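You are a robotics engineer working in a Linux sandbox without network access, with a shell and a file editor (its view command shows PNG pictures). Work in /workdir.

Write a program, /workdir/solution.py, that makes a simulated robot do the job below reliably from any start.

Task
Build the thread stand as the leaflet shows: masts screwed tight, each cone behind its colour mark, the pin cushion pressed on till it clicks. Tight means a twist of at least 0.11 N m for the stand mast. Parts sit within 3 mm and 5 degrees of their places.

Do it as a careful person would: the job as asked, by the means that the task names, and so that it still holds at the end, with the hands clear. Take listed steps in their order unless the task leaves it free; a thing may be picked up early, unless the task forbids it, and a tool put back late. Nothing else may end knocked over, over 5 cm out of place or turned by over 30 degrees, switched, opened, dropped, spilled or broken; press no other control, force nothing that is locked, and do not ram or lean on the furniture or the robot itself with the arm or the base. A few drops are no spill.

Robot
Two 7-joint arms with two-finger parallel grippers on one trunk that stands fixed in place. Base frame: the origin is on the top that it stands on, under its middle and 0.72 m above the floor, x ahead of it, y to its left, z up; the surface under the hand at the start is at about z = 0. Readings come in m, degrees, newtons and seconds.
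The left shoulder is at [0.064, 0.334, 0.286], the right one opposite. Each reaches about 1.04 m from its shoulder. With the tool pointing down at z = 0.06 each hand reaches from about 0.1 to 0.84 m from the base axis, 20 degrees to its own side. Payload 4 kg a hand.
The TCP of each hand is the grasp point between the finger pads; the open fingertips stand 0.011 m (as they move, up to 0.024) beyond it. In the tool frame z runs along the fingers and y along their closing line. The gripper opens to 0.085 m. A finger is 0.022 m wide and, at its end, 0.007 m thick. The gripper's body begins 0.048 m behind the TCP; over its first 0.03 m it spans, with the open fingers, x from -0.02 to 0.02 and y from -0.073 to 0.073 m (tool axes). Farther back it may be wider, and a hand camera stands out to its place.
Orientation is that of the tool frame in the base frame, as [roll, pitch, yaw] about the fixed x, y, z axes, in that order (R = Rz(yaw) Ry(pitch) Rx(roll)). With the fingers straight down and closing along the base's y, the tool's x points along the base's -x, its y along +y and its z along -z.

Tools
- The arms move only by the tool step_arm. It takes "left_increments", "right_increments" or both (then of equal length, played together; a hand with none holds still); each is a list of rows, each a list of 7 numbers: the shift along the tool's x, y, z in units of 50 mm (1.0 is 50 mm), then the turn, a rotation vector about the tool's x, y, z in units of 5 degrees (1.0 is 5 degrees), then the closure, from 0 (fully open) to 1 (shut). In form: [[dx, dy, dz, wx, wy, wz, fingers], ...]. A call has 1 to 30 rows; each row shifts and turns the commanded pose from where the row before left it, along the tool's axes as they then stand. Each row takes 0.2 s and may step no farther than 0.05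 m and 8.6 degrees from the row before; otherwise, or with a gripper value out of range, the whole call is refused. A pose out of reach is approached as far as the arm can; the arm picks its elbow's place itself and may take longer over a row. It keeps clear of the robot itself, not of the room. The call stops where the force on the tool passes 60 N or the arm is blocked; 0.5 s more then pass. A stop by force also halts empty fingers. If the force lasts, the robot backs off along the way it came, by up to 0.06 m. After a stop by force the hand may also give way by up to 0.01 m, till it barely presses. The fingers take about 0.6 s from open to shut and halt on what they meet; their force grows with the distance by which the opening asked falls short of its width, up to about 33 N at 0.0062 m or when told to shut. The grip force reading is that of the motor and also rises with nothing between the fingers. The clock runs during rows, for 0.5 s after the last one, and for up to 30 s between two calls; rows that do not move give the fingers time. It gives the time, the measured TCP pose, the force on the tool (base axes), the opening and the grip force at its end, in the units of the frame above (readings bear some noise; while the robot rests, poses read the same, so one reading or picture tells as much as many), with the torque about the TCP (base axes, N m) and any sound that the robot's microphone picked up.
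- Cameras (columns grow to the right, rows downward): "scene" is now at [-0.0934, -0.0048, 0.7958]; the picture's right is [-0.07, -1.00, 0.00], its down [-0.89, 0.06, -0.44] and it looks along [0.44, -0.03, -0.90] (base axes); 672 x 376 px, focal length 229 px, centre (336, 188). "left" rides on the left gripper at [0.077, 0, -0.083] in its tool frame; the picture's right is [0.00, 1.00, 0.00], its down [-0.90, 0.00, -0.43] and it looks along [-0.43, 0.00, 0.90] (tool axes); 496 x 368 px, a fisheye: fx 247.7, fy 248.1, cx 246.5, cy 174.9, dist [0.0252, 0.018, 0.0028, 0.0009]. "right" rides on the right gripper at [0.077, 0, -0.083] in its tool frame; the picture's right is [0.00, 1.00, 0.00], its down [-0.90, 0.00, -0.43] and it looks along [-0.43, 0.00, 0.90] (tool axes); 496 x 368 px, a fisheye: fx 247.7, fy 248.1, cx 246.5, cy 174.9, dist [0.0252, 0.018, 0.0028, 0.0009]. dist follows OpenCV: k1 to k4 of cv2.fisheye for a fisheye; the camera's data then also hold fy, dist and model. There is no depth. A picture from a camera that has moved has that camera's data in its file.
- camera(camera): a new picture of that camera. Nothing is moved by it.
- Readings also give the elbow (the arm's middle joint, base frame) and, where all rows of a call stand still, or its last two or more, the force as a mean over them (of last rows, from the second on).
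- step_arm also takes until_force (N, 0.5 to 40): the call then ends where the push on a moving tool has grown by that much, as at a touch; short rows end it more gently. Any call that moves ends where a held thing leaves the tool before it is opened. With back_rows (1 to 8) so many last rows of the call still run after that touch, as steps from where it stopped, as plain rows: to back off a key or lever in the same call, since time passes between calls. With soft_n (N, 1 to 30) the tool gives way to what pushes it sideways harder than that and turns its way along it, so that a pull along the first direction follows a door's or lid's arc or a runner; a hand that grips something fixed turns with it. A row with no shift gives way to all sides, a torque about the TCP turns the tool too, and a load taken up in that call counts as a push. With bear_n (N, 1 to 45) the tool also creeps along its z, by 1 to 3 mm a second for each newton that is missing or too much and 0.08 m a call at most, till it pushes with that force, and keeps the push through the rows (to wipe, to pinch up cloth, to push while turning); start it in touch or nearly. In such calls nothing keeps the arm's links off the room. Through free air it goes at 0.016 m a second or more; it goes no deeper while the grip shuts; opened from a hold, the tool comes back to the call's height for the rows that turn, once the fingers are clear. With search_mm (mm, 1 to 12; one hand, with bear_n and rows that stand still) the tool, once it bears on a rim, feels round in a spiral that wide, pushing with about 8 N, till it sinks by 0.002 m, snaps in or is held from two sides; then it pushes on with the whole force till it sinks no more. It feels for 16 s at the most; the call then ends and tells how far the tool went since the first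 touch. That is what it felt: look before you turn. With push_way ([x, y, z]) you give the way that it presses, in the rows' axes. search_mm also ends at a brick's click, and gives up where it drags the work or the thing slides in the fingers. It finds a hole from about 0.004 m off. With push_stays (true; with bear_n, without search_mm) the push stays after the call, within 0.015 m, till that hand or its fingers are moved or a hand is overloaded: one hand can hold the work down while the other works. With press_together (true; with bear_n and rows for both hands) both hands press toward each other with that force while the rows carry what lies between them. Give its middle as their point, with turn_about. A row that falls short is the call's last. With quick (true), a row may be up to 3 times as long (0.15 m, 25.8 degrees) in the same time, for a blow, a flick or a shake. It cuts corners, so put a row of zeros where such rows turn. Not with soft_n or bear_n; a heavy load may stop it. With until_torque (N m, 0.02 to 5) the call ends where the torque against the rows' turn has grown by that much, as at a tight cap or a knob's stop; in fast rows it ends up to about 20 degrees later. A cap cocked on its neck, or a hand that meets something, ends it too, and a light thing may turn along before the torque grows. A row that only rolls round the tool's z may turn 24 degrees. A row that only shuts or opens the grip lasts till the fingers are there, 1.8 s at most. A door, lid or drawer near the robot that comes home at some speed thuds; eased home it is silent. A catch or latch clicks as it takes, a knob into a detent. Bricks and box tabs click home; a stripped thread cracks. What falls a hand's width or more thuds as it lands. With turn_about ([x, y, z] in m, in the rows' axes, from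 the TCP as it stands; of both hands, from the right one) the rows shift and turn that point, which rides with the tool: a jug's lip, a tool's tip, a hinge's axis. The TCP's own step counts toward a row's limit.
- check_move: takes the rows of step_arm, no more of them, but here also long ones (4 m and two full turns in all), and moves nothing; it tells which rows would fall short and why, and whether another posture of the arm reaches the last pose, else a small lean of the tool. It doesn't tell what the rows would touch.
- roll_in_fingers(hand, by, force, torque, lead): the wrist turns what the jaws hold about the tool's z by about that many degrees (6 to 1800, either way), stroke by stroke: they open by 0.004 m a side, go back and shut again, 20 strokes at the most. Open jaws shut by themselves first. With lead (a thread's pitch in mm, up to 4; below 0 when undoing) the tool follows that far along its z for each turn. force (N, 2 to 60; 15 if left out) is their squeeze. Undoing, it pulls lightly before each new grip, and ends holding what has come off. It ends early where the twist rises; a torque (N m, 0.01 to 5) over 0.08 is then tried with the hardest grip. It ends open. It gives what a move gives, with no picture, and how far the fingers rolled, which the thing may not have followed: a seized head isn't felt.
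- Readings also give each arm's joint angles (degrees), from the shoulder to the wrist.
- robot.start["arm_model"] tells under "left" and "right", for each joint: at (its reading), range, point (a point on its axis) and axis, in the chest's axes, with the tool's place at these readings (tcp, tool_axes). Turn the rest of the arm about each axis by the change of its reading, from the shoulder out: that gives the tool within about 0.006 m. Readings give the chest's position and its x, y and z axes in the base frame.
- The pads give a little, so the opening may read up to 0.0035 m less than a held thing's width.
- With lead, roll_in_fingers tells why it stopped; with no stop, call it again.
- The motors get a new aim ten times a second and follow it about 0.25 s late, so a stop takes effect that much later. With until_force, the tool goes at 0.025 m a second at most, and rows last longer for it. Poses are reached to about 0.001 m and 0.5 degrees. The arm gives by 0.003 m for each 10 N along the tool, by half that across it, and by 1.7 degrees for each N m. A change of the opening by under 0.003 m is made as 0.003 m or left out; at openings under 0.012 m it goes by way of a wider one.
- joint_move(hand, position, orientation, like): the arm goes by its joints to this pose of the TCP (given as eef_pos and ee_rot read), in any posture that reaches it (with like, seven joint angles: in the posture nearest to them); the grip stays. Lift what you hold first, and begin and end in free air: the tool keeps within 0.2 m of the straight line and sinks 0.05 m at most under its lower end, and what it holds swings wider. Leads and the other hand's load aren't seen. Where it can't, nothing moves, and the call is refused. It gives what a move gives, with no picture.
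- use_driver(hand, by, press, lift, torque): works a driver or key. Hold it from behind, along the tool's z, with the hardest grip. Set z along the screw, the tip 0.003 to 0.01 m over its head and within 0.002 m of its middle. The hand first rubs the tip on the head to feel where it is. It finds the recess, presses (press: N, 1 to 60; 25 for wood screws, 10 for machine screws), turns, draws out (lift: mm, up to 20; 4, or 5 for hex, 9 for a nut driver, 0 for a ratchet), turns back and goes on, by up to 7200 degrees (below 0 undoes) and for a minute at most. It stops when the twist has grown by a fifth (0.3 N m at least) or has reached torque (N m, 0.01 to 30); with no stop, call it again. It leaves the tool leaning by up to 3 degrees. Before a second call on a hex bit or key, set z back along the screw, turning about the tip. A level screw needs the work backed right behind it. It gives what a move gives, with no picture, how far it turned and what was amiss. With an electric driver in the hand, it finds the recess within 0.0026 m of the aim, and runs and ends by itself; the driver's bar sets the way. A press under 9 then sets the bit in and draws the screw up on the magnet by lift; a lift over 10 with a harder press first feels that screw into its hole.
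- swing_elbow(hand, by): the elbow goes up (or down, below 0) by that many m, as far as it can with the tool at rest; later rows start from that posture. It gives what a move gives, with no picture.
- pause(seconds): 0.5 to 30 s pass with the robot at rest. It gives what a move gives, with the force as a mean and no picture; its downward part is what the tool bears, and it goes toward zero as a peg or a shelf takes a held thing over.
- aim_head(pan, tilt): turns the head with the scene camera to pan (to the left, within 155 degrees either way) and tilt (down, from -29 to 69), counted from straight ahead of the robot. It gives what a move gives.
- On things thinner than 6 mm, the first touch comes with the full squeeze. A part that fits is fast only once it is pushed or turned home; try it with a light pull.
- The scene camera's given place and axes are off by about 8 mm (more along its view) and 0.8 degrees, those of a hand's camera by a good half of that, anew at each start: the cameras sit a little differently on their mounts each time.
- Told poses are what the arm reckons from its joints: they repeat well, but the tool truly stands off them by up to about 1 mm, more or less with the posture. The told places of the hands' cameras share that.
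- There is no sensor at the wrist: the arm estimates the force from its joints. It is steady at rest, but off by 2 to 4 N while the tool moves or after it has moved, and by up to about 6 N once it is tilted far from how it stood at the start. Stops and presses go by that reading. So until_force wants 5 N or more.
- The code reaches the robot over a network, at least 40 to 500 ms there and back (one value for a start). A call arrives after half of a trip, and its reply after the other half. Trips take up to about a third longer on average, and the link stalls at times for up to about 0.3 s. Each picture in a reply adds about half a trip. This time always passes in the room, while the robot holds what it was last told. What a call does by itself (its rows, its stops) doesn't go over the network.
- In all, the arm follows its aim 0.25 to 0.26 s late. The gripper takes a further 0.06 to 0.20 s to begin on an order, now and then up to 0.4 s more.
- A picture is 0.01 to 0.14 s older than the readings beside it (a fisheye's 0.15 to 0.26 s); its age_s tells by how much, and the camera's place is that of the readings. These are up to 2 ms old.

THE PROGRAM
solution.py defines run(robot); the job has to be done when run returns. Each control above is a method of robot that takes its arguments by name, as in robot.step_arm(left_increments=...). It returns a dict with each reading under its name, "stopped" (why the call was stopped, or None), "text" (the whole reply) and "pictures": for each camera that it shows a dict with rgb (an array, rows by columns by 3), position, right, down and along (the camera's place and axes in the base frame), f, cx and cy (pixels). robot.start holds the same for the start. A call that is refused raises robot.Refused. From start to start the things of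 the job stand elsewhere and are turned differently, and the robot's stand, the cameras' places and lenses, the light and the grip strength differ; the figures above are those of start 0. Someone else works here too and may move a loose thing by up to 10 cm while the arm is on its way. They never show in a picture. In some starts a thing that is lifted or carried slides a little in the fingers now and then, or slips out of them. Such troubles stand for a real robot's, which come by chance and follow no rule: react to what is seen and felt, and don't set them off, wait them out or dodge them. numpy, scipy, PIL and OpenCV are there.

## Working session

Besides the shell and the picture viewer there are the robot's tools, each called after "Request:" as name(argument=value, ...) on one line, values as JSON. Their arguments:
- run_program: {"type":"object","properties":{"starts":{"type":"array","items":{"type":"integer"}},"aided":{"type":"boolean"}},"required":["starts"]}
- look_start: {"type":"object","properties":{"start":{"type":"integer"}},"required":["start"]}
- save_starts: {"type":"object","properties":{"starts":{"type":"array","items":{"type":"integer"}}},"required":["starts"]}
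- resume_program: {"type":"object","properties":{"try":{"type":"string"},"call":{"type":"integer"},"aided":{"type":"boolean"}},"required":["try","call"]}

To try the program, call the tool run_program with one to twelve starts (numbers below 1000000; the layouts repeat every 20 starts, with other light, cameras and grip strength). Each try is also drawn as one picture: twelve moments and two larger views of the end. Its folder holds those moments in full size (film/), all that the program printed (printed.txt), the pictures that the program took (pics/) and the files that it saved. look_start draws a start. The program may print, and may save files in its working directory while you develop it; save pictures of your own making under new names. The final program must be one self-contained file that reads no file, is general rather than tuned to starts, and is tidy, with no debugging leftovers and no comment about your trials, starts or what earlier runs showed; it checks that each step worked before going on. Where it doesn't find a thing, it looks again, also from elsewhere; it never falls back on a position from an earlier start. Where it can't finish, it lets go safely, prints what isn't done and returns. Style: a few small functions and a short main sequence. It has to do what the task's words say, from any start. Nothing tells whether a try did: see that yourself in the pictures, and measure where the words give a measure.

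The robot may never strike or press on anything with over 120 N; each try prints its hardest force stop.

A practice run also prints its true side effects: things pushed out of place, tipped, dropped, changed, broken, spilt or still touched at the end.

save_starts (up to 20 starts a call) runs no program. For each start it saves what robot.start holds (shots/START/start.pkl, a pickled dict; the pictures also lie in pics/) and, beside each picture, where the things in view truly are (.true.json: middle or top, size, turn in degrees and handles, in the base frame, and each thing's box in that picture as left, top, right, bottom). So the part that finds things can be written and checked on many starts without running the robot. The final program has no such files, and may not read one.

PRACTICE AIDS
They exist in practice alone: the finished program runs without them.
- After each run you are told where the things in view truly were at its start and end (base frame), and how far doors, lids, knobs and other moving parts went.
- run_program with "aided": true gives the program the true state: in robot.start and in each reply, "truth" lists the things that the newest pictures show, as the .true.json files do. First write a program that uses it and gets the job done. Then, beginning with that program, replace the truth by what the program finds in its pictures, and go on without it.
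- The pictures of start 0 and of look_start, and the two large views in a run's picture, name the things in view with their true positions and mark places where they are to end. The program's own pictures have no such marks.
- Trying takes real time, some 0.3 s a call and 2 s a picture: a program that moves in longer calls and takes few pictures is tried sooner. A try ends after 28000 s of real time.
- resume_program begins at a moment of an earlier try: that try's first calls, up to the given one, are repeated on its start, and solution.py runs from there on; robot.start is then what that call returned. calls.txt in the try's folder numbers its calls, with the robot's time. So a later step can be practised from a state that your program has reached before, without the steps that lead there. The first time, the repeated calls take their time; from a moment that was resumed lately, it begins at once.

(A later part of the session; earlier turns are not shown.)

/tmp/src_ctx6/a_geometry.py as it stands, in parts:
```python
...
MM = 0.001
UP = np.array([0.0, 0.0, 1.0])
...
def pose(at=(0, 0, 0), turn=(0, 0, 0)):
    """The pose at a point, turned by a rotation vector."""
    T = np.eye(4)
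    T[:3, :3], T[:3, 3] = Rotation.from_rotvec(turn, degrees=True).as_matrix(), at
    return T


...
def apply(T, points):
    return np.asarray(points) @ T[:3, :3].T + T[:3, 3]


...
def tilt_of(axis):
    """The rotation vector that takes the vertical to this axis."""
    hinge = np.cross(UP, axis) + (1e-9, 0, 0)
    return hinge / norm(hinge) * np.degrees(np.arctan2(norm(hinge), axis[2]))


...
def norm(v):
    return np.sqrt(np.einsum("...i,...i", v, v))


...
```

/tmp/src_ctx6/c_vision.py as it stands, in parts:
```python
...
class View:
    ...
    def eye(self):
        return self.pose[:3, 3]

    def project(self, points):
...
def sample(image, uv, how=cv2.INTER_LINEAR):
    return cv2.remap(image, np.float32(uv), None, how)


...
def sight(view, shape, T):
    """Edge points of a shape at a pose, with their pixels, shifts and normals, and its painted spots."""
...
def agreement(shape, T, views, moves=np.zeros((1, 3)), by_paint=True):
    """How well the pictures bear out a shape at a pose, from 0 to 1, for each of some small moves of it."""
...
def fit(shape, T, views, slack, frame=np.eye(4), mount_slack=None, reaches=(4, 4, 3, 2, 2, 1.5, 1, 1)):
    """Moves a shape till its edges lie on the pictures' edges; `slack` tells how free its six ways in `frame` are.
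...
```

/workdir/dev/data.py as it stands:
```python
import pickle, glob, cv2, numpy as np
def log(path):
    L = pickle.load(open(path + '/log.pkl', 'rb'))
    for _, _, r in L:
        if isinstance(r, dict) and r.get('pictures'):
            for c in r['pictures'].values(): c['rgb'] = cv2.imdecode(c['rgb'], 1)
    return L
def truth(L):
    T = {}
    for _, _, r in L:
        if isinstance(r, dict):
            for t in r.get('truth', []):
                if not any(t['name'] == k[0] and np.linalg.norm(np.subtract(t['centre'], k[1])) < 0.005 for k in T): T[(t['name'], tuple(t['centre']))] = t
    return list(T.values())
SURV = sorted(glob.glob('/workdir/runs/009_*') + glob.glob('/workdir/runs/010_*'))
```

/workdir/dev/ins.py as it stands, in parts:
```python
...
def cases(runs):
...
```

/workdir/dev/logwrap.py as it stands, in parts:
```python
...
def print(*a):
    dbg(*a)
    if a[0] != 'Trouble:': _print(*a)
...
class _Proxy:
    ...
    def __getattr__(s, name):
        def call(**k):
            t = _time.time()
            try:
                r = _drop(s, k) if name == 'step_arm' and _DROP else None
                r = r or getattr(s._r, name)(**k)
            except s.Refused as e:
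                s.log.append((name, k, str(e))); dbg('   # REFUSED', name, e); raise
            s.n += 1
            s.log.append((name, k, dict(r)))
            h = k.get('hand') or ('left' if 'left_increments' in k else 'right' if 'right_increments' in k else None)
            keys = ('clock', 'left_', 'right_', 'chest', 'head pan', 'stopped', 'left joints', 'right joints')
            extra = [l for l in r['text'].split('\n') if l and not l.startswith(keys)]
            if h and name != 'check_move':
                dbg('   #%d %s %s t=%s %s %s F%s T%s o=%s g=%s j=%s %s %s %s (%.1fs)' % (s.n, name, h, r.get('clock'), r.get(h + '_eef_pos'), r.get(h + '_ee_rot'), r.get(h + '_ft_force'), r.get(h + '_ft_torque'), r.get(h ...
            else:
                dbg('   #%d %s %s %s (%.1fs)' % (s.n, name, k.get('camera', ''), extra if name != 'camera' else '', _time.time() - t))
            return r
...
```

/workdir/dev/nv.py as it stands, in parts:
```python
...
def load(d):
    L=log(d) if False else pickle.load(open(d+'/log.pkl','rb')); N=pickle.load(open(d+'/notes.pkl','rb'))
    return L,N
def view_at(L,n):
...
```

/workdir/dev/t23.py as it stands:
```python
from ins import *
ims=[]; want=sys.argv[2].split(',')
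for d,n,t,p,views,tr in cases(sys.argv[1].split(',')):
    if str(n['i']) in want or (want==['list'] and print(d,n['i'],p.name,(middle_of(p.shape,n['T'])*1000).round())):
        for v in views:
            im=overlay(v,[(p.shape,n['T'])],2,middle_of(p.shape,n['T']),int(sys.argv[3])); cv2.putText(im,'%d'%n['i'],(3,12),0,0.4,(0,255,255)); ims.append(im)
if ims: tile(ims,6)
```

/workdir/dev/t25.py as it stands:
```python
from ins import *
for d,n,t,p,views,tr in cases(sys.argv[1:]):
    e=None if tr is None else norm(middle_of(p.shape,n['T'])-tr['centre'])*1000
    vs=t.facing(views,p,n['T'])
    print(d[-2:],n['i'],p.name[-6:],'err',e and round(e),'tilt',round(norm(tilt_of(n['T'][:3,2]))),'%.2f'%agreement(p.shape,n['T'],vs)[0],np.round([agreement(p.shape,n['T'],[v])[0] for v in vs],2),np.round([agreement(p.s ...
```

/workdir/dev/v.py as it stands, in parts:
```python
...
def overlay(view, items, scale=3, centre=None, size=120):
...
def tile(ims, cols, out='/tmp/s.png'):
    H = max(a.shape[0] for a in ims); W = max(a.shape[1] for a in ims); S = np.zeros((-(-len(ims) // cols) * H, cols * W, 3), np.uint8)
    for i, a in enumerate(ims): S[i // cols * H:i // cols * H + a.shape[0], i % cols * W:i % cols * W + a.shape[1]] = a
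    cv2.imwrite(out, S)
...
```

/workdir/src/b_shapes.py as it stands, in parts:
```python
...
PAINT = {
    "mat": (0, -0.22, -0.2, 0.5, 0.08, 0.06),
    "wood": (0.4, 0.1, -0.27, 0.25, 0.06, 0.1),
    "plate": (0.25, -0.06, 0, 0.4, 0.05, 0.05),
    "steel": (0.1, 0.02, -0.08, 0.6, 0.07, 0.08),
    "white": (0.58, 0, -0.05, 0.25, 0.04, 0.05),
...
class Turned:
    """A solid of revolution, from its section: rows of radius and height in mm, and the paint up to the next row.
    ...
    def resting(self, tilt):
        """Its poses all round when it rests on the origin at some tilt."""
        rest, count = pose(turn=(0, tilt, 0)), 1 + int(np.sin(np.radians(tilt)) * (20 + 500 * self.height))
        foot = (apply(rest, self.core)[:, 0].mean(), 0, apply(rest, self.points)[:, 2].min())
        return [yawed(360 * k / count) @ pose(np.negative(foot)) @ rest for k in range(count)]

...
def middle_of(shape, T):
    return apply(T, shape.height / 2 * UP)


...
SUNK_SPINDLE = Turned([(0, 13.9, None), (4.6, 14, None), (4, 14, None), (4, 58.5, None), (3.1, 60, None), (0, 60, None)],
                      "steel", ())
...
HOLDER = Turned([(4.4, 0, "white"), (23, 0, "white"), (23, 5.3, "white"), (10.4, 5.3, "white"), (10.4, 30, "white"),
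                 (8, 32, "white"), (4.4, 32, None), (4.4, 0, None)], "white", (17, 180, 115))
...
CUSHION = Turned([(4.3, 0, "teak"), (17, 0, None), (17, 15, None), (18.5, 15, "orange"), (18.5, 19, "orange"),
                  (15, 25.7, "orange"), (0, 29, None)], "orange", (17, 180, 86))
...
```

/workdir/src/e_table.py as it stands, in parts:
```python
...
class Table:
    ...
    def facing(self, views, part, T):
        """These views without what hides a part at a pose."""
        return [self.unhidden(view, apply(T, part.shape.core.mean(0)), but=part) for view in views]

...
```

View /tmp/s.png

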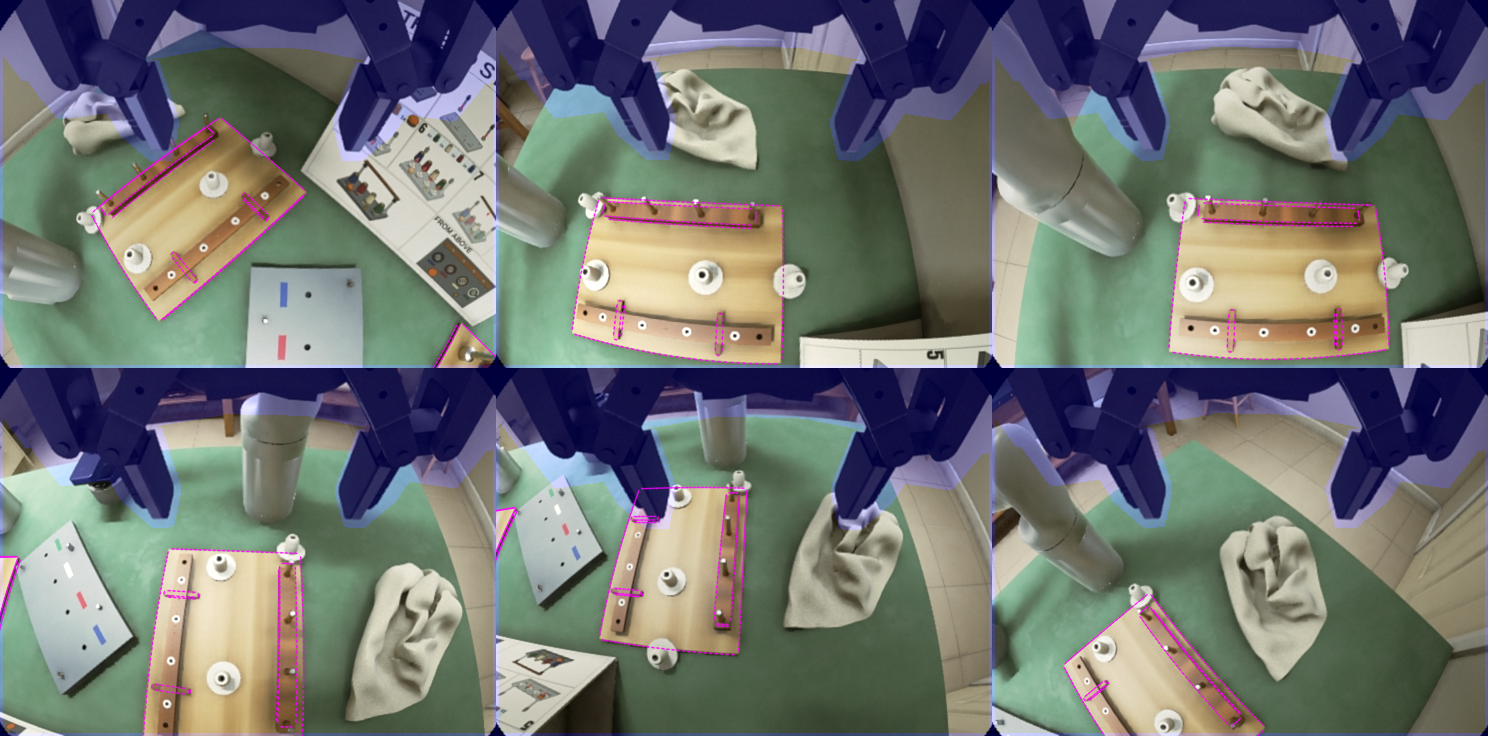

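```bash
cd /workdir/dev; export OMP_NUM_THREADS=1; python3 t25.py 020_start13 020_start14; ids=$(python3 t25.py 020_start13 | awk '{print $2}' | sed -n '1p;2p;4p;8p' | paste -sd,); python3 t23.py 020_start13 $ids 120; cp /tmp/s.png /tmp/s1.png;  ids=$(python3 t25.py 020_start14 | grep ushion | awk '{print $2}' | paste -sd,); python3 t23.py 020_start14 $ids 120
```

```text
13 194 pindle err None tilt 90 0.25 [0.08 0.41 0.21] [0.08 0.41 0.21]
13 202 pindle err None tilt 88 0.22 [0.2  0.31 0.12] [0.2  0.31 0.12]
13 259 pindle err None tilt 90 0.19 [0.19 0.09 0.26] [0.19 0.09 0.26]
13 316 pindle err None tilt 90 0.32 [0.37 0.18 0.36] [0.37 0.18 0.36]
13 323 pindle err None tilt 89 0.14 [0.21 0.05 0.13] [0.21 0.05 0.13]
13 404 pindle err None tilt 113 0.21 [0.19 0.18 0.24] [0.19 0.18 0.24]
13 484 pindle err 1 tilt 3 0.49 [0.34 0.48 0.51] [0.34 0.48 0.51]
13 535 pindle err None tilt 90 0.31 [0.27 0.23 0.38] [0.27 0.23 0.38]
13 591 pindle err None tilt 95 0.26 [0.29 0.34 0.12] [0.29 0.34 0.12]
13 647 pindle err None tilt 94 0.20 [0.12 0.16 0.28] [0.12 0.16 0.28]
13 727 pindle err None tilt 90 0.16 [0.21 0.11 0.15] [0.21 0.11 0.15]
13 807 pindle err None tilt 91 0.25 [0.29 0.21 0.22] [0.29 0.21 0.22]
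14 322 holder err 1 tilt 116 0.33 [0.44 0.46 0.12] [0.7  0.62 0.3 ]
14 344 holder err 2 tilt 0 0.42 [0.48 0.46 0.3 ] [0.7  0.66 0.54]
14 432 holder err 1 tilt 0 0.41 [0.45 0.44 0.3 ] [0.71 0.72 0.69]
14 518 holder err 1 tilt 0 0.40 [0.42 0.48 0.28] [0.72 0.74 0.69]
14 602 holder err 1 tilt 26 0.36 [0.39 0.25 0.39] [0.51 0.51 0.6 ]
14 681 holder err 1 tilt 118 0.35 [0.17 0.52 0.38] [0.41 0.71 0.65]
14 700 holder err 2 tilt 0 0.39 [0.49 0.46 0.2 ] [0.71 0.64 0.38]
14 780 himble err 0 tilt 92 0.39 [0.49 0.29 0.35] [0.69 0.69 0.6 ]
14 847 himble err 0 tilt 92 0.41 [0.42 0.39 0.37] [0.75 0.57 0.6 ]
14 869 himble err 1 tilt 0 0.30 [0.3  0.3  0.29] [0.83 0.69 0.74]
14 954 ushion err None tilt 15 0.23 [0.28 0.2  0.19] [0.51 0.49 0.51]
14 1016 ushion err None tilt 90 0.07 [0.07 0.06 0.05] [0.15 0.15 0.1 ]
14 1095 ushion err None tilt 0 0.26 [0.38 0.18 0.19] [0.55 0.54 0.51]
14 1184 ushion err None tilt 0 0.20 [0.23 0.18 0.15] [0.56 0.55 0.34]
```

View /tmp/s1.png

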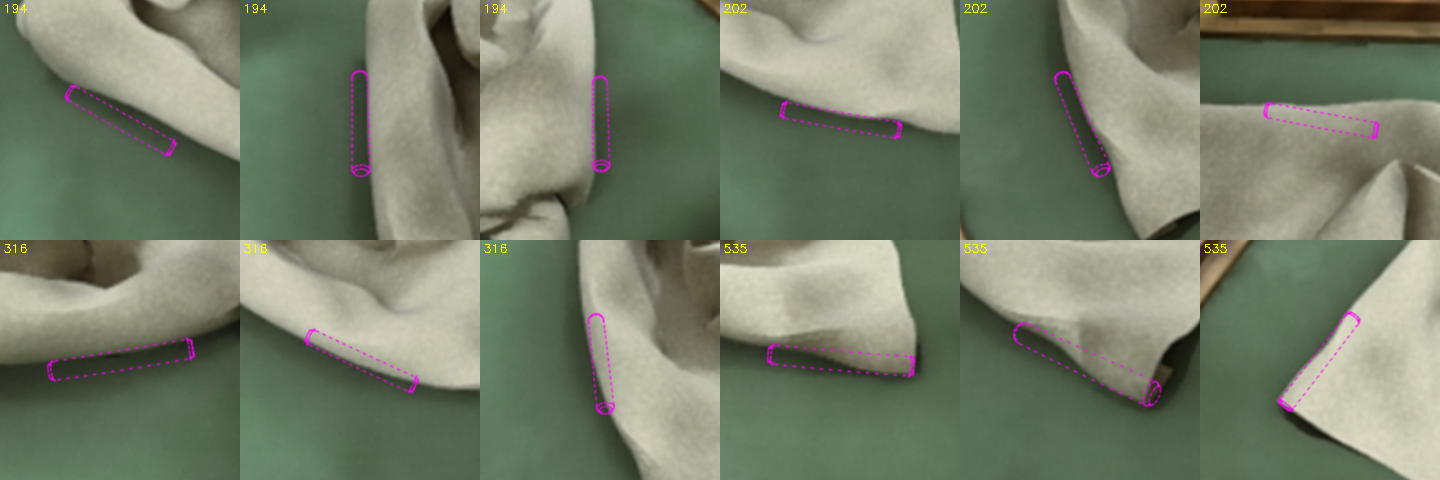

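View /tmp/s.png

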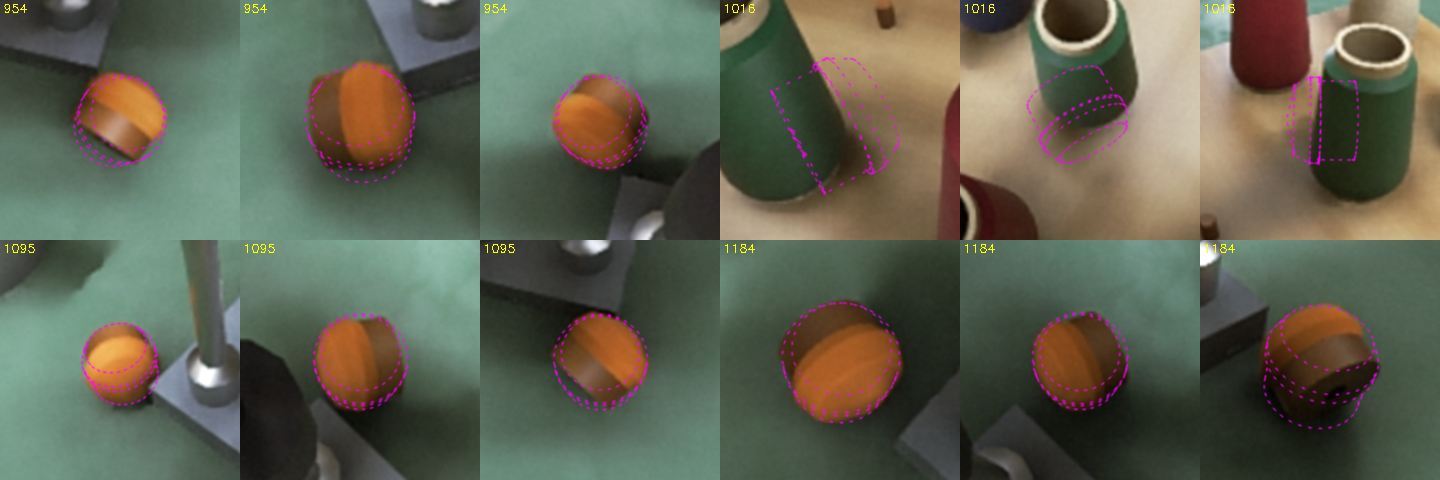

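```bash
cd /workdir/dev; export OMP_NUM_THREADS=1; cat v.py | head -40; python3 - <<'E'
from ins import *
ims=[]
for d,n,t,p,views,tr in cases(['020_start14']):
    if p.shape is CUSHION and n['i']!=1016:
        c=middle_of(CUSHION,n['T']); out=[]
        for T in CUSHION.resting(86):
            T=pose((*c[:2],0))@T; T=pose((*(c-middle_of(CUSHION,T))[:2],0))@T
            T=fit(CUSHION,T,views,(0.005,0.005,0.002,8,8,8),reaches=np.geomspace(9,1,10))
            out.append((agreement(CUSHION,T,views)[0],agreement(CUSHION,T,views,by_paint=False)[0],T))
        s,e,T=max(out,key=score_of); print(n['i'],round(s,2),round(e,2),middle_of(CUSHION,T)*1000,tilt_of(T[:3,2]))
        for v in views: ims.append(overlay(v,[(CUSHION,T)],6,middle_of(CUSHION,T),70))
tile(ims,3)
E
```

```text
import sys, glob, time
sys.path.insert(0, '/workdir/dev')
from data import *
exec(''.join(open(f).read() for f in sorted(glob.glob('/workdir/src/[a-e]_*.py'))))
def dbg(*a): print(*a)
np.set_printoptions(precision=2, suppress=True, linewidth=220)
def toolpose(r, h): 
    T = np.eye(4); T[:3, :3] = Rotation.from_euler('xyz', r[h + '_ee_rot'], degrees=True).as_matrix(); T[:3, 3] = r[h + '_eef_pos']; return T
def overlay(view, items, scale=3, centre=None, size=120):
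    im = cv2.resize(np.ascontiguousarray(view.picture['rgb'][:, :, ::-1]), None, fx=scale, fy=scale, interpolation=cv2.INTER_CUBIC)
    m = cv2.resize(view.open, None, fx=scale, fy=scale) < 0.5; im[m, 0] = np.minimum(im[m, 0].astype(int) + 60, 255)
    for shape, T in items:
        _, uv, _, n, spots, _ = sight(view, shape, T)
        for u, d in zip((uv + 0.5) * scale - 0.5, n):
            t = np.array([d[1], -d[0]]) * 1.5
            cv2.line(im, tuple(np.int32((u - t) * 16)), tuple(np.int32((u + t) * 16)), (255, 0, 255), 1, cv2.LINE_AA, 4)
    if centre is not None:
        u = (view.project(centre) + 0.5) * scale; im = cv2.getRectSubPix(im, (size * scale, size * scale), tuple(map(float, np.round(u))))
    return im[::-1, ::-1].copy() if 'dist' in view.picture else im
def tile(ims, cols, out='/tmp/s.png'):
    H = max(a.shape[0] for a in ims); W = max(a.shape[1] for a in ims); S = np.zeros((-(-len(ims) // cols) * H, cols * W, 3), np.uint8)
    for i, a in enumerate(ims): S[i // cols * H:i // cols * H + a.shape[0], i % cols * W:i % cols * W + a.shape[1]] = a
    cv2.imwrite(out, S)
def views_of(L):
    mounts = {n: np.zeros(6) for n in ('left', 'right', 'scene')}; V = []; last = L[0][2]
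    for i, (name, k, r) in enumerate(L):
        if isinstance(r, str): continue
        if 'left_eef_pos' in r: last = r
        if name == 'camera':
            h = k['camera']
            v = View(r['pictures'][h], mounts[h]).behind([apply(toolpose(last, h), b) for b in fingers(last[h + '_opening'])] if h != 'scene' else ())
            v.name, v.i, v.truth = h, i, r.get('truth', [])
            if h != 'scene': v.tool, v.opening = toolpose(last, h), last[h + '_opening']
            V.append(v)
    return V
def truepose(t, shape): return pose((*t['centre'][:2], t['foot_top_z'][0]), t['yaw'] * UP)
954 0.17 0.4 [158.84 -63.94  19.48] [42.53 66.01  0.  ]
1095 0.16 0.41 [160.25 -49.68  16.95] [55.08 43.23  0.  ]
1184 0.22 0.51 [153.01 -43.01  17.68] [34.97 63.51  0.  ]
```

View /tmp/s.png

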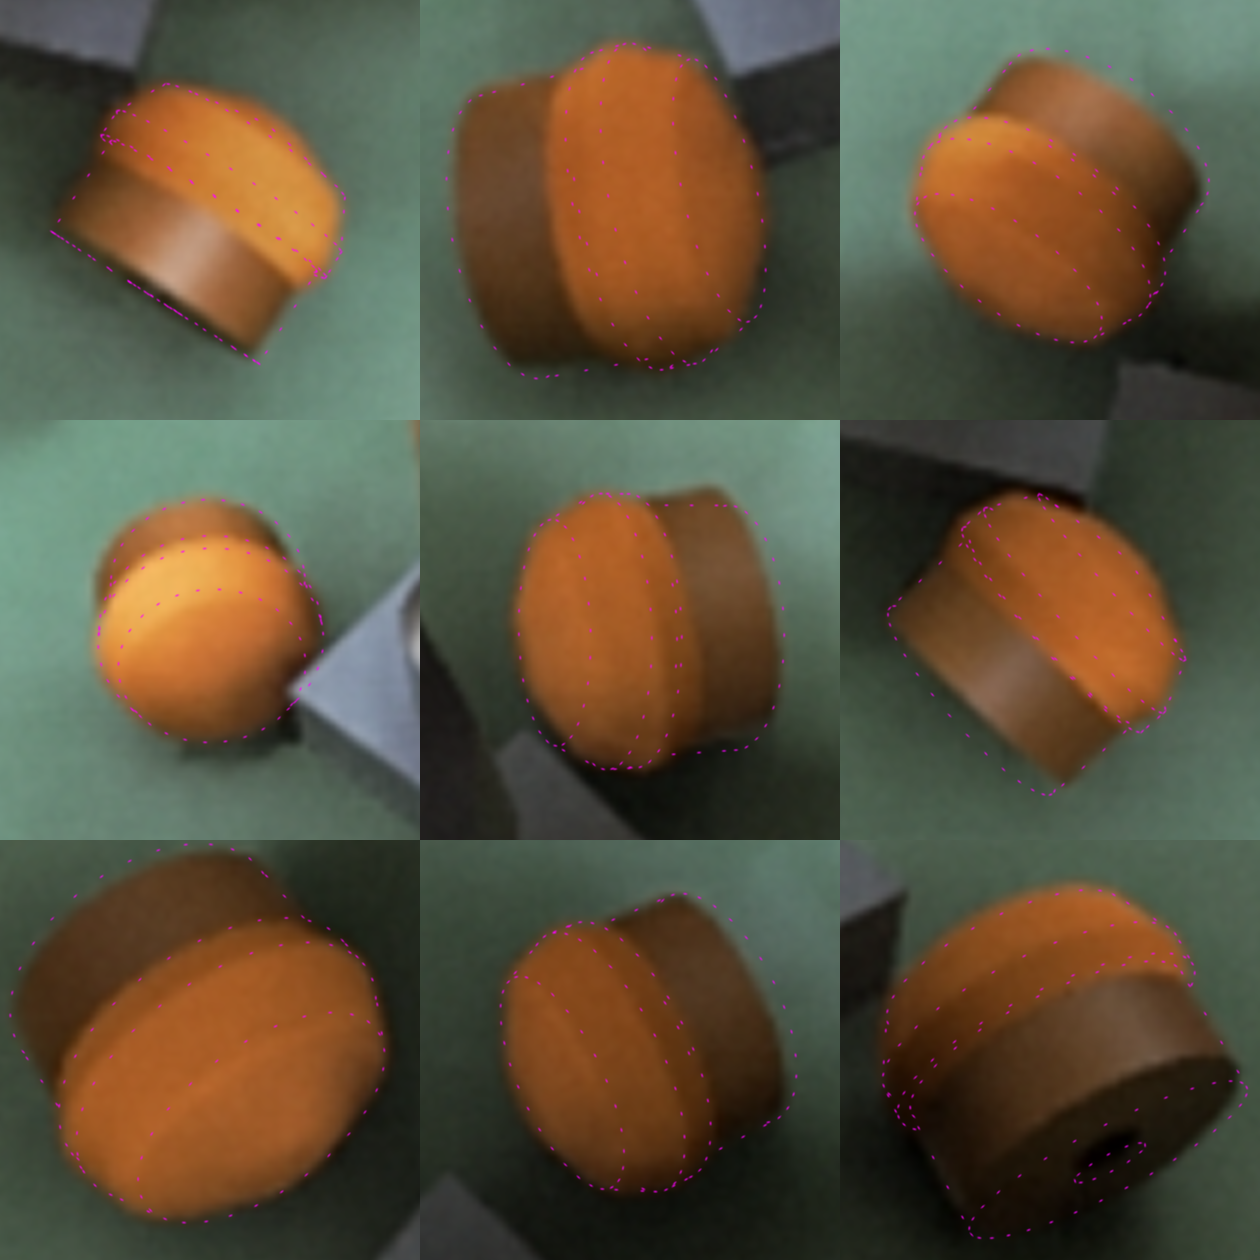

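```bash
cd /workdir/dev; export OMP_NUM_THREADS=1; grep -h -A8 '"pin cushion"' ../shots/0/pics/*right*.true.json | head -20 | tr -d '\n '; echo; python3 - <<'E'
from ins import *
Turned.resting=lambda s,t:[np.eye(4)]
def mk(q): return Turned([(4.3,0,None),(q[0],0,"teak"),(q[0],q[1],"orange"),(q[2],q[3],"orange"),(q[4],q[5],"orange"),(0,q[6],None)],"orange",())
C=[]
for d,n,t,p,views,tr in cases(['020_start14','018_start8','018_start7']):
    if p.shape is CUSHION and n['i'] not in(1016,1851):
        T=n['T']
        if d[-2:]=='14':
            c,tl={954:((158.8,-63.9,19),(42.5,66)),1095:((160.2,-49.7,18),(62,48)),1184:((153,-43,18),(38,69))}[n['i']]
            T=pose(np.array(c)*MM,(*tl,0))@pose(-0.015*UP)
        C.append([T,t.facing(views,p,T)])
def ev(q,keep=False):
    s=mk(q); tot=[]
    for c in C:
        T=fit(s,c[0],c[1],(0.003,0.003,0.003,8,8,8),reaches=(4,3,2,2,1.5,1) if keep else (2,1.5,1))
        if keep: c[0]=T
        tot.append(agreement(s,T,c[1],by_paint=False)[0])
    return np.mean(tot),tot
q=np.array([17,12,19,17,14.5,26,30.]); ev(q,True); b=ev(q,True)[0]
for st in (1,1,.5,.5):
    for k in range(7):
        for sg in (1,-1):
            r=q.copy(); r[k]+=sg*st; e=ev(r)[0]
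            if e>b: b,q=e,r; break
    b,tot=ev(q,True); print(q,round(b,3),np.round(tot,2))
s=mk(q)
for T,vs in C:
    print(middle_of(s,T)*1000,norm(tilt_of(T[:3,2])).round(),agreement(s,T,vs))
for paint in('teak','orange'):
    cols=np.vstack([sample(v.colour,v.project(x[4][x[5]==paint])[None])[0] for T,vs in C for v in vs for x in [sight(v,s,T)] if (x[5]==paint).any()]); print(paint,cols.mean(0),cols.std(0),PAINT[paint])
tile([overlay(v,[(s,T)],4,middle_of(s,T),70) for T,vs in C[:4] for v in vs],6)
E
```

```text
[16.  12.  19.  17.  15.5 25.  30. ] 0.621 [0.51 0.52 0.61 0.65 0.66 0.77]
[16.  12.  19.  17.  15.5 25.  31. ] 0.623 [0.53 0.52 0.61 0.65 0.66 0.77]
[16.5 12.  19.  16.5 15.5 25.  31.5] 0.631 [0.53 0.53 0.63 0.66 0.66 0.77]
[16.5 12.  19.  16.5 15.5 24.5 31.5] 0.632 [0.53 0.53 0.63 0.66 0.67 0.77]
[160.   -64.63  19.74] 83.0 [0.23]
[161.19 -50.57  18.27] 78.0 [0.22]
[154.75 -44.05  18.21] 78.0 [0.28]
[ 239.23 -195.6    21.63] 27.0 [0.22]
[ 239.21 -195.71   21.55] 27.0 [0.23]
[222.58 -91.21  35.48] 2.0 [0.38]
teak [-0.58  0.29 -0.48] [0.39 0.09 0.1 ] (0.15, 0.24, -0.26, 0.3, 0.08, 0.13)
orange [-0.29  0.46 -0.73] [0.31 0.08 0.09] (0.2, 0.3, -0.62, 0.25, 0.1, 0.17)
```

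View /tmp/s.png

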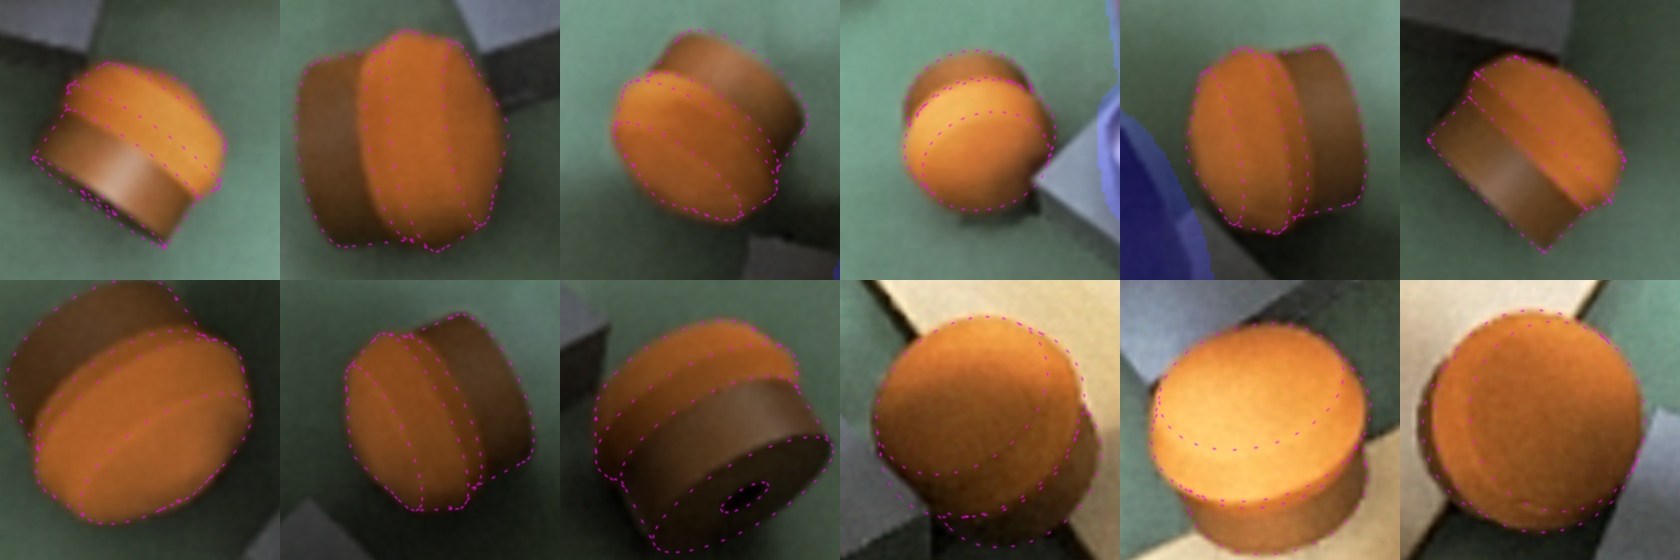

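```bash
cd /workdir; n=$(grep -n "does not go on" runs/020_start14/dev.txt | head -1 | cut -d: -f1); sed -n "$((n-42)),$((n))p" runs/020_start14/dev.txt | grep -v "camera\|   base" | cut -c1-110,150-420 | sed 's/_increments//'; cat dev/nv2.py
```

```text
   sharpen cone holder 0.71 [ 2.  -0.2  0.2] [0. 0. 0.]
   #348 step_arm left t=866.3 [0.4222, 0.0957, 0.0659] [180.0, 20.0, 70.3] F[-0.6, -0.6, 2.1] T[0.15, -0.01, 0-30, 36, -64] {'left': 4}   (1.1s)
   #349 step_arm left t=868.3 [0.4223, 0.0957, 0.0364] [180.0, 20.0, 70.3] F[-1.3, 0.0, 2.0] T[0.11, -0.18, 0.31, 32, -62] {'left': 7, 'until_force': 10}   (1.5s)
   #350 step_arm left t=869.4 [0.4222, 0.0958, 0.0365] [180.0, 20.0, 69.9] F[-1.4, 0.0, 1.9] T[0.12, -0.27, 0. -31, 32, -62] {'left': 1}   (1.4s)
   #351 step_arm left t=871.2 [0.4223, 0.0961, 0.0666] [180.0, 20.0, 69.9] F[-0.4, 0.0, 1.5] T[0.05, -0.01, -0, -30, 37, -64] {'left': 6}   (2.4s)
   #352 step_arm left t=874.9 [0.4453, -0.0328, 0.1328] [-180.0, 20.0, 75.7] F[-0.8, -0.5, 1.8] T[0.13, -0.04,, -27, 47, -89] {'left': 15}   (5.4s)
   align cone holder score [0.44] hold change [0.9 1.6 0. ] [-0.  -0.2 -0. ] off [ 0.2 -1.  76.9] base z 0.7
   #354 step_arm left t=876.7 [0.4449, -0.0321, 0.1072] [-180.0, 20.0, 75.7] F[-1.8, -0.9, 0.9] T[0.17, -0.22,, -28, 43, -87] {'left': 5, 'until_force': 15}   (2.3s)
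   align cone holder score [0.5] hold change [0.6 1.5 0. ] [-0.  -0.3  0. ] off [-0.1 -0.2 51.4] base z 0.5
   #356 step_arm left t=878.0 [0.4449, -0.0321, 0.1067] [-180.0, 20.0, 75.7] F[-1.9, -0.9, 1.0] T[0.19, -0.19,, -28, 43, -87] {'left': 3}   (1.5s)
   #357 step_arm left t=879.6 [0.4453, -0.0326, 0.1022] [179.8, 20.2, 75.6] F[-1.3, -0.9, 2.2] T[0.24, -0.09,  -29, 42, -87] {'left': 28, 'until_force': 6} stopped in row 5 (left hand): the force on the tool changed by as much as was asked; the commanded pose now lies on the row's line, as far along as the tool got  (2.5s)
   insert cone holder short 46.4 [ 0.4 -0.5] [-1.3 -0.9  2.2]
   #359 step_arm left t=880.9 [0.4452, -0.0322, 0.1073] [179.9, 19.7, 75.7] F[-1.6, -0.6, 0.4] T[0.13, -0.07, , -28, 43, -88] {'left': 3}   (2.1s)
   #360 step_arm left t=881.7 [0.4442, -0.0324, 0.1084] [179.9, 19.7, 75.6] F[-1.5, -0.5, 0.7] T[0.1, -0.08, - -28, 43, -88] {'left': 1, 'until_force': 15}   (1.2s)
   align cone holder score [0.51] hold change [ 0.3  1.6 -0. ] [-0.  -0.3 -0. ] off [-0.8  0.2 52.4] base z 0.
   #362 step_arm left t=883.0 [0.4445, -0.0324, 0.1058] [-180.0, 19.2, 75.7] F[-0.8, -0.4, 1.2] T[0.08, 0.0, 0-28, 43, -88] {'left': 3}   (1.8s)
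   #363 step_arm left t=884.7 [0.4456, -0.0324, 0.1022] [179.8, 19.4, 75.5] F[-0.9, 0.1, 2.1] T[-0.03, 0.1, 0.28, 43, -88] {'left': 28, 'until_force': 6} stopped in row 5 (left hand): the force on the tool changed by as much as was asked; the commanded pose now lies on the row's line, as far along as the tool got  (2.8s)
   insert cone holder short 46.2 [0.5 0.2] [-0.9  0.1  2.1]
   #364 step_arm left t=901.9 [0.4465, -0.0352, 0.1019] [179.4, 19.7, 74.7] F[-1.0, 0.3, 10.5] T[0.25, -0.14, -28, 43, -87] {'left': 2, 'bear_n': 8, 'search_mm': 3.0, 'push_way': [0.3321611318837033, -0.003292461505835814, 0.9432169115123891]}  ['the left tool went since the first touch: [0.0008, -0.0023, -0.0003]'] (32.1s)
   #365 step_arm left t=903.2 [0.4456, -0.0351, 0.1013] [179.5, 19.7, 75.3] F[-1.2, -0.7, 2.7] T[0.22, -0.09, -29, 42, -87] {'left': 26, 'until_force': 6} stopped in row 4 (left hand): the force on the tool changed by as much as was asked; the commanded pose now lies on the row's line, as far along as the tool got  (2.3s)
   groped cone holder short 45.3 [ 0.5 -2.5] [-1.2 -0.7  2.7]
   #367 step_arm left t=904.5 [0.4451, -0.0349, 0.1083] [-179.9, 19.3, 75.5] F[-0.5, -0.6, 2.6] T[0.2, 0.04, - -28, 44, -88] {'left': 3}   (1.5s)
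   #368 step_arm left t=905.2 [0.445, -0.0329, 0.108] [-179.9, 19.3, 76.0] F[-0.7, -0.6, 2.3] T[0.22, -0.04, - -28, 44, -88] {'left': 1, 'until_force': 15}   (1.0s)
   align cone holder score [0.18] hold change [-0.4 -3.6  0. ] [0.2 0.1 0.1] off [-4.9  1.7 51.9] base z 0.7
   #370 step_arm left t=906.5 [0.4494, -0.0341, 0.106] [-179.5, 19.9, 76.1] F[-0.9, -0.4, 3.1] T[0.17, -0.12,  -29, 44, -88] {'left': 3}   (1.4s)
   #371 step_arm left t=908.3 [0.4497, -0.034, 0.102] [-179.5, 19.9, 76.1] F[-0.4, -0.5, 2.9] T[0.17, -0.03, 0-29, 44, -87] {'left': 28, 'until_force': 6} stopped in row 6 (left hand): the force on the tool changed by as much as was asked; the commanded pose now lies on the row's line, as far along as the tool got  (2.4s)
   insert cone holder short 46.0 [-0.4  0.2] [-0.4 -0.5  2.9]
   #372 step_arm left t=925.4 [0.4455, -0.0334, 0.1019] [-179.8, 20.1, 76.1] F[0.0, -1.1, 10.9] T[0.22, -0.03,, -29, 43, -87] {'left': 2, 'bear_n': 8, 'search_mm': 6.0, 'push_way': [0.3403795502130501, 0.00820545771905598, 0.940252323719746]}  ['the left tool went since the first touch: [-0.0053, 0.0016, -0.0001]'] (32.6s)
   #373 step_arm left t=926.8 [0.4445, -0.0328, 0.1018] [180.0, 20.2, 75.9] F[0.1, -1.1, 4.0] T[0.24, 0.05, 0.30, 42, -86] {'left': 26, 'until_force': 6} stopped in row 4 (left hand): the force on the tool changed by as much as was asked; the commanded pose now lies on the row's line, as far along as the tool got  (2.8s)
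   groped cone holder short 45.8 [-5.6  1.4] [ 0.1 -1.1  4. ]
   #375 step_arm left t=928.1 [0.4438, -0.0317, 0.1078] [-179.5, 19.9, 76.2] F[0.2, -1.7, 2.2] T[0.3, 0.08, -0-29, 44, -87] {'left': 3}   (1.8s)
Trouble: the cone holder does not go on its seat
"""nv2.py RUN from to [size scale cols] : overlays of the notes in a range of calls"""
from nv import *
a=sys.argv; size,scale,cols=[int(x) for x in (a[4:]+['120','2','5'][len(a[4:]):])]
L,N=load('/workdir/runs/'+a[1]); ims=[]
for n in N:
    if int(a[2])<=n['i']<=int(a[3]):
        v=view_at(L,n); s=shape_of(n['name']); c=apply(n['T'],s.height/2*UP)
        im=overlay(v,[(s,n['T'])],scale,c,size); cv2.putText(im,'%d %s'%(v.i,n['what']),(3,12),0,0.4,(0,255,255)); ims.append(im)
        print(v.i,n['what'],c*1000,[ (t['centre'],t['yaw']) for t in v.truth if n['name'].split()[-1] in t['name'] and norm(np.array(t['centre'])-c)<0.05])
tile(ims,cols)
```

```bash
cd /workdir/dev; export OMP_NUM_THREADS=1; python3 - <<'E'
from sv import *
L,N=load('/workdir/runs/020_start14'); ims=[]
for n in N:
    if 350<=n['i']<=369 or (436<n['i']<452 and n['what']=='align'):
        v=view_at(L,n); c=apply(n['T'],0*UP)
        items=[(HOLDER,n['T'])]+([(SUNK_SPINDLE,n['base']@pose((-0.108,0,0.006)))] if n['base'] is not None else [])
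        im=overlay(v,items,3,c-0.01*UP,130); cv2.putText(im,'%d %s'%(v.i,n['what']),(3,12),0,0.4,(0,255,255)); ims.append(im)
        print(v.i,n['what'],n['T'][:3,3]*1000,None if n['base'] is None else apply(n['base'],(-0.108,0,0.006))*1000,[ (t['name'],t['centre'],t.get('tilt')) for t in v.truth if norm(np.array(t['centre'])[:2]-c[:2])<0.02])
tile(ims[:8],4)
E
```

```text
353 align [445.17 -39.93  97.19] [444.88 -38.84   6.27] [('spindle', [0.446, -0.042, 0.036], 7), ('cone holder', [0.444, -0.04, 0.113], 0)]
355 align [444.73 -38.87  71.55] [444.81 -38.67   6.17] [('spindle', [0.446, -0.042, 0.036], 7), ('cone holder', [0.443, -0.039, 0.087], 0)]
358 inserted [443.89 -38.58  66.56] None [('spindle', [0.446, -0.042, 0.036], 7), ('cone holder', [0.444, -0.04, 0.082], 0)]
361 align [444.29 -38.77  72.67] [445.08 -38.9    6.3 ] [('spindle', [0.446, -0.042, 0.036], 7), ('cone holder', [0.443, -0.039, 0.088], 0)]
366 inserted [444.42 -40.82  65.61] None [('spindle', [0.444, -0.04, 0.036], 3), ('cone holder', [0.444, -0.042, 0.081], 1)]
369 align [440.23 -37.06  72.3 ] [445.09 -38.78   6.36] [('spindle', [0.444, -0.04, 0.036], 3), ('cone holder', [0.443, -0.04, 0.088], 1)]
445 align [443.18 -38.97  96.63] [444.35 -38.86   5.92] [('spindle', [0.445, -0.039, 0.036], 0), ('cone holder', [0.443, -0.04, 0.112], 0)]
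447 align [443.86 -38.61  71.2 ] [444.21 -38.7    5.78] [('spindle', [0.445, -0.039, 0.036], 0), ('cone holder', [0.444, -0.04, 0.087], 0)]
```

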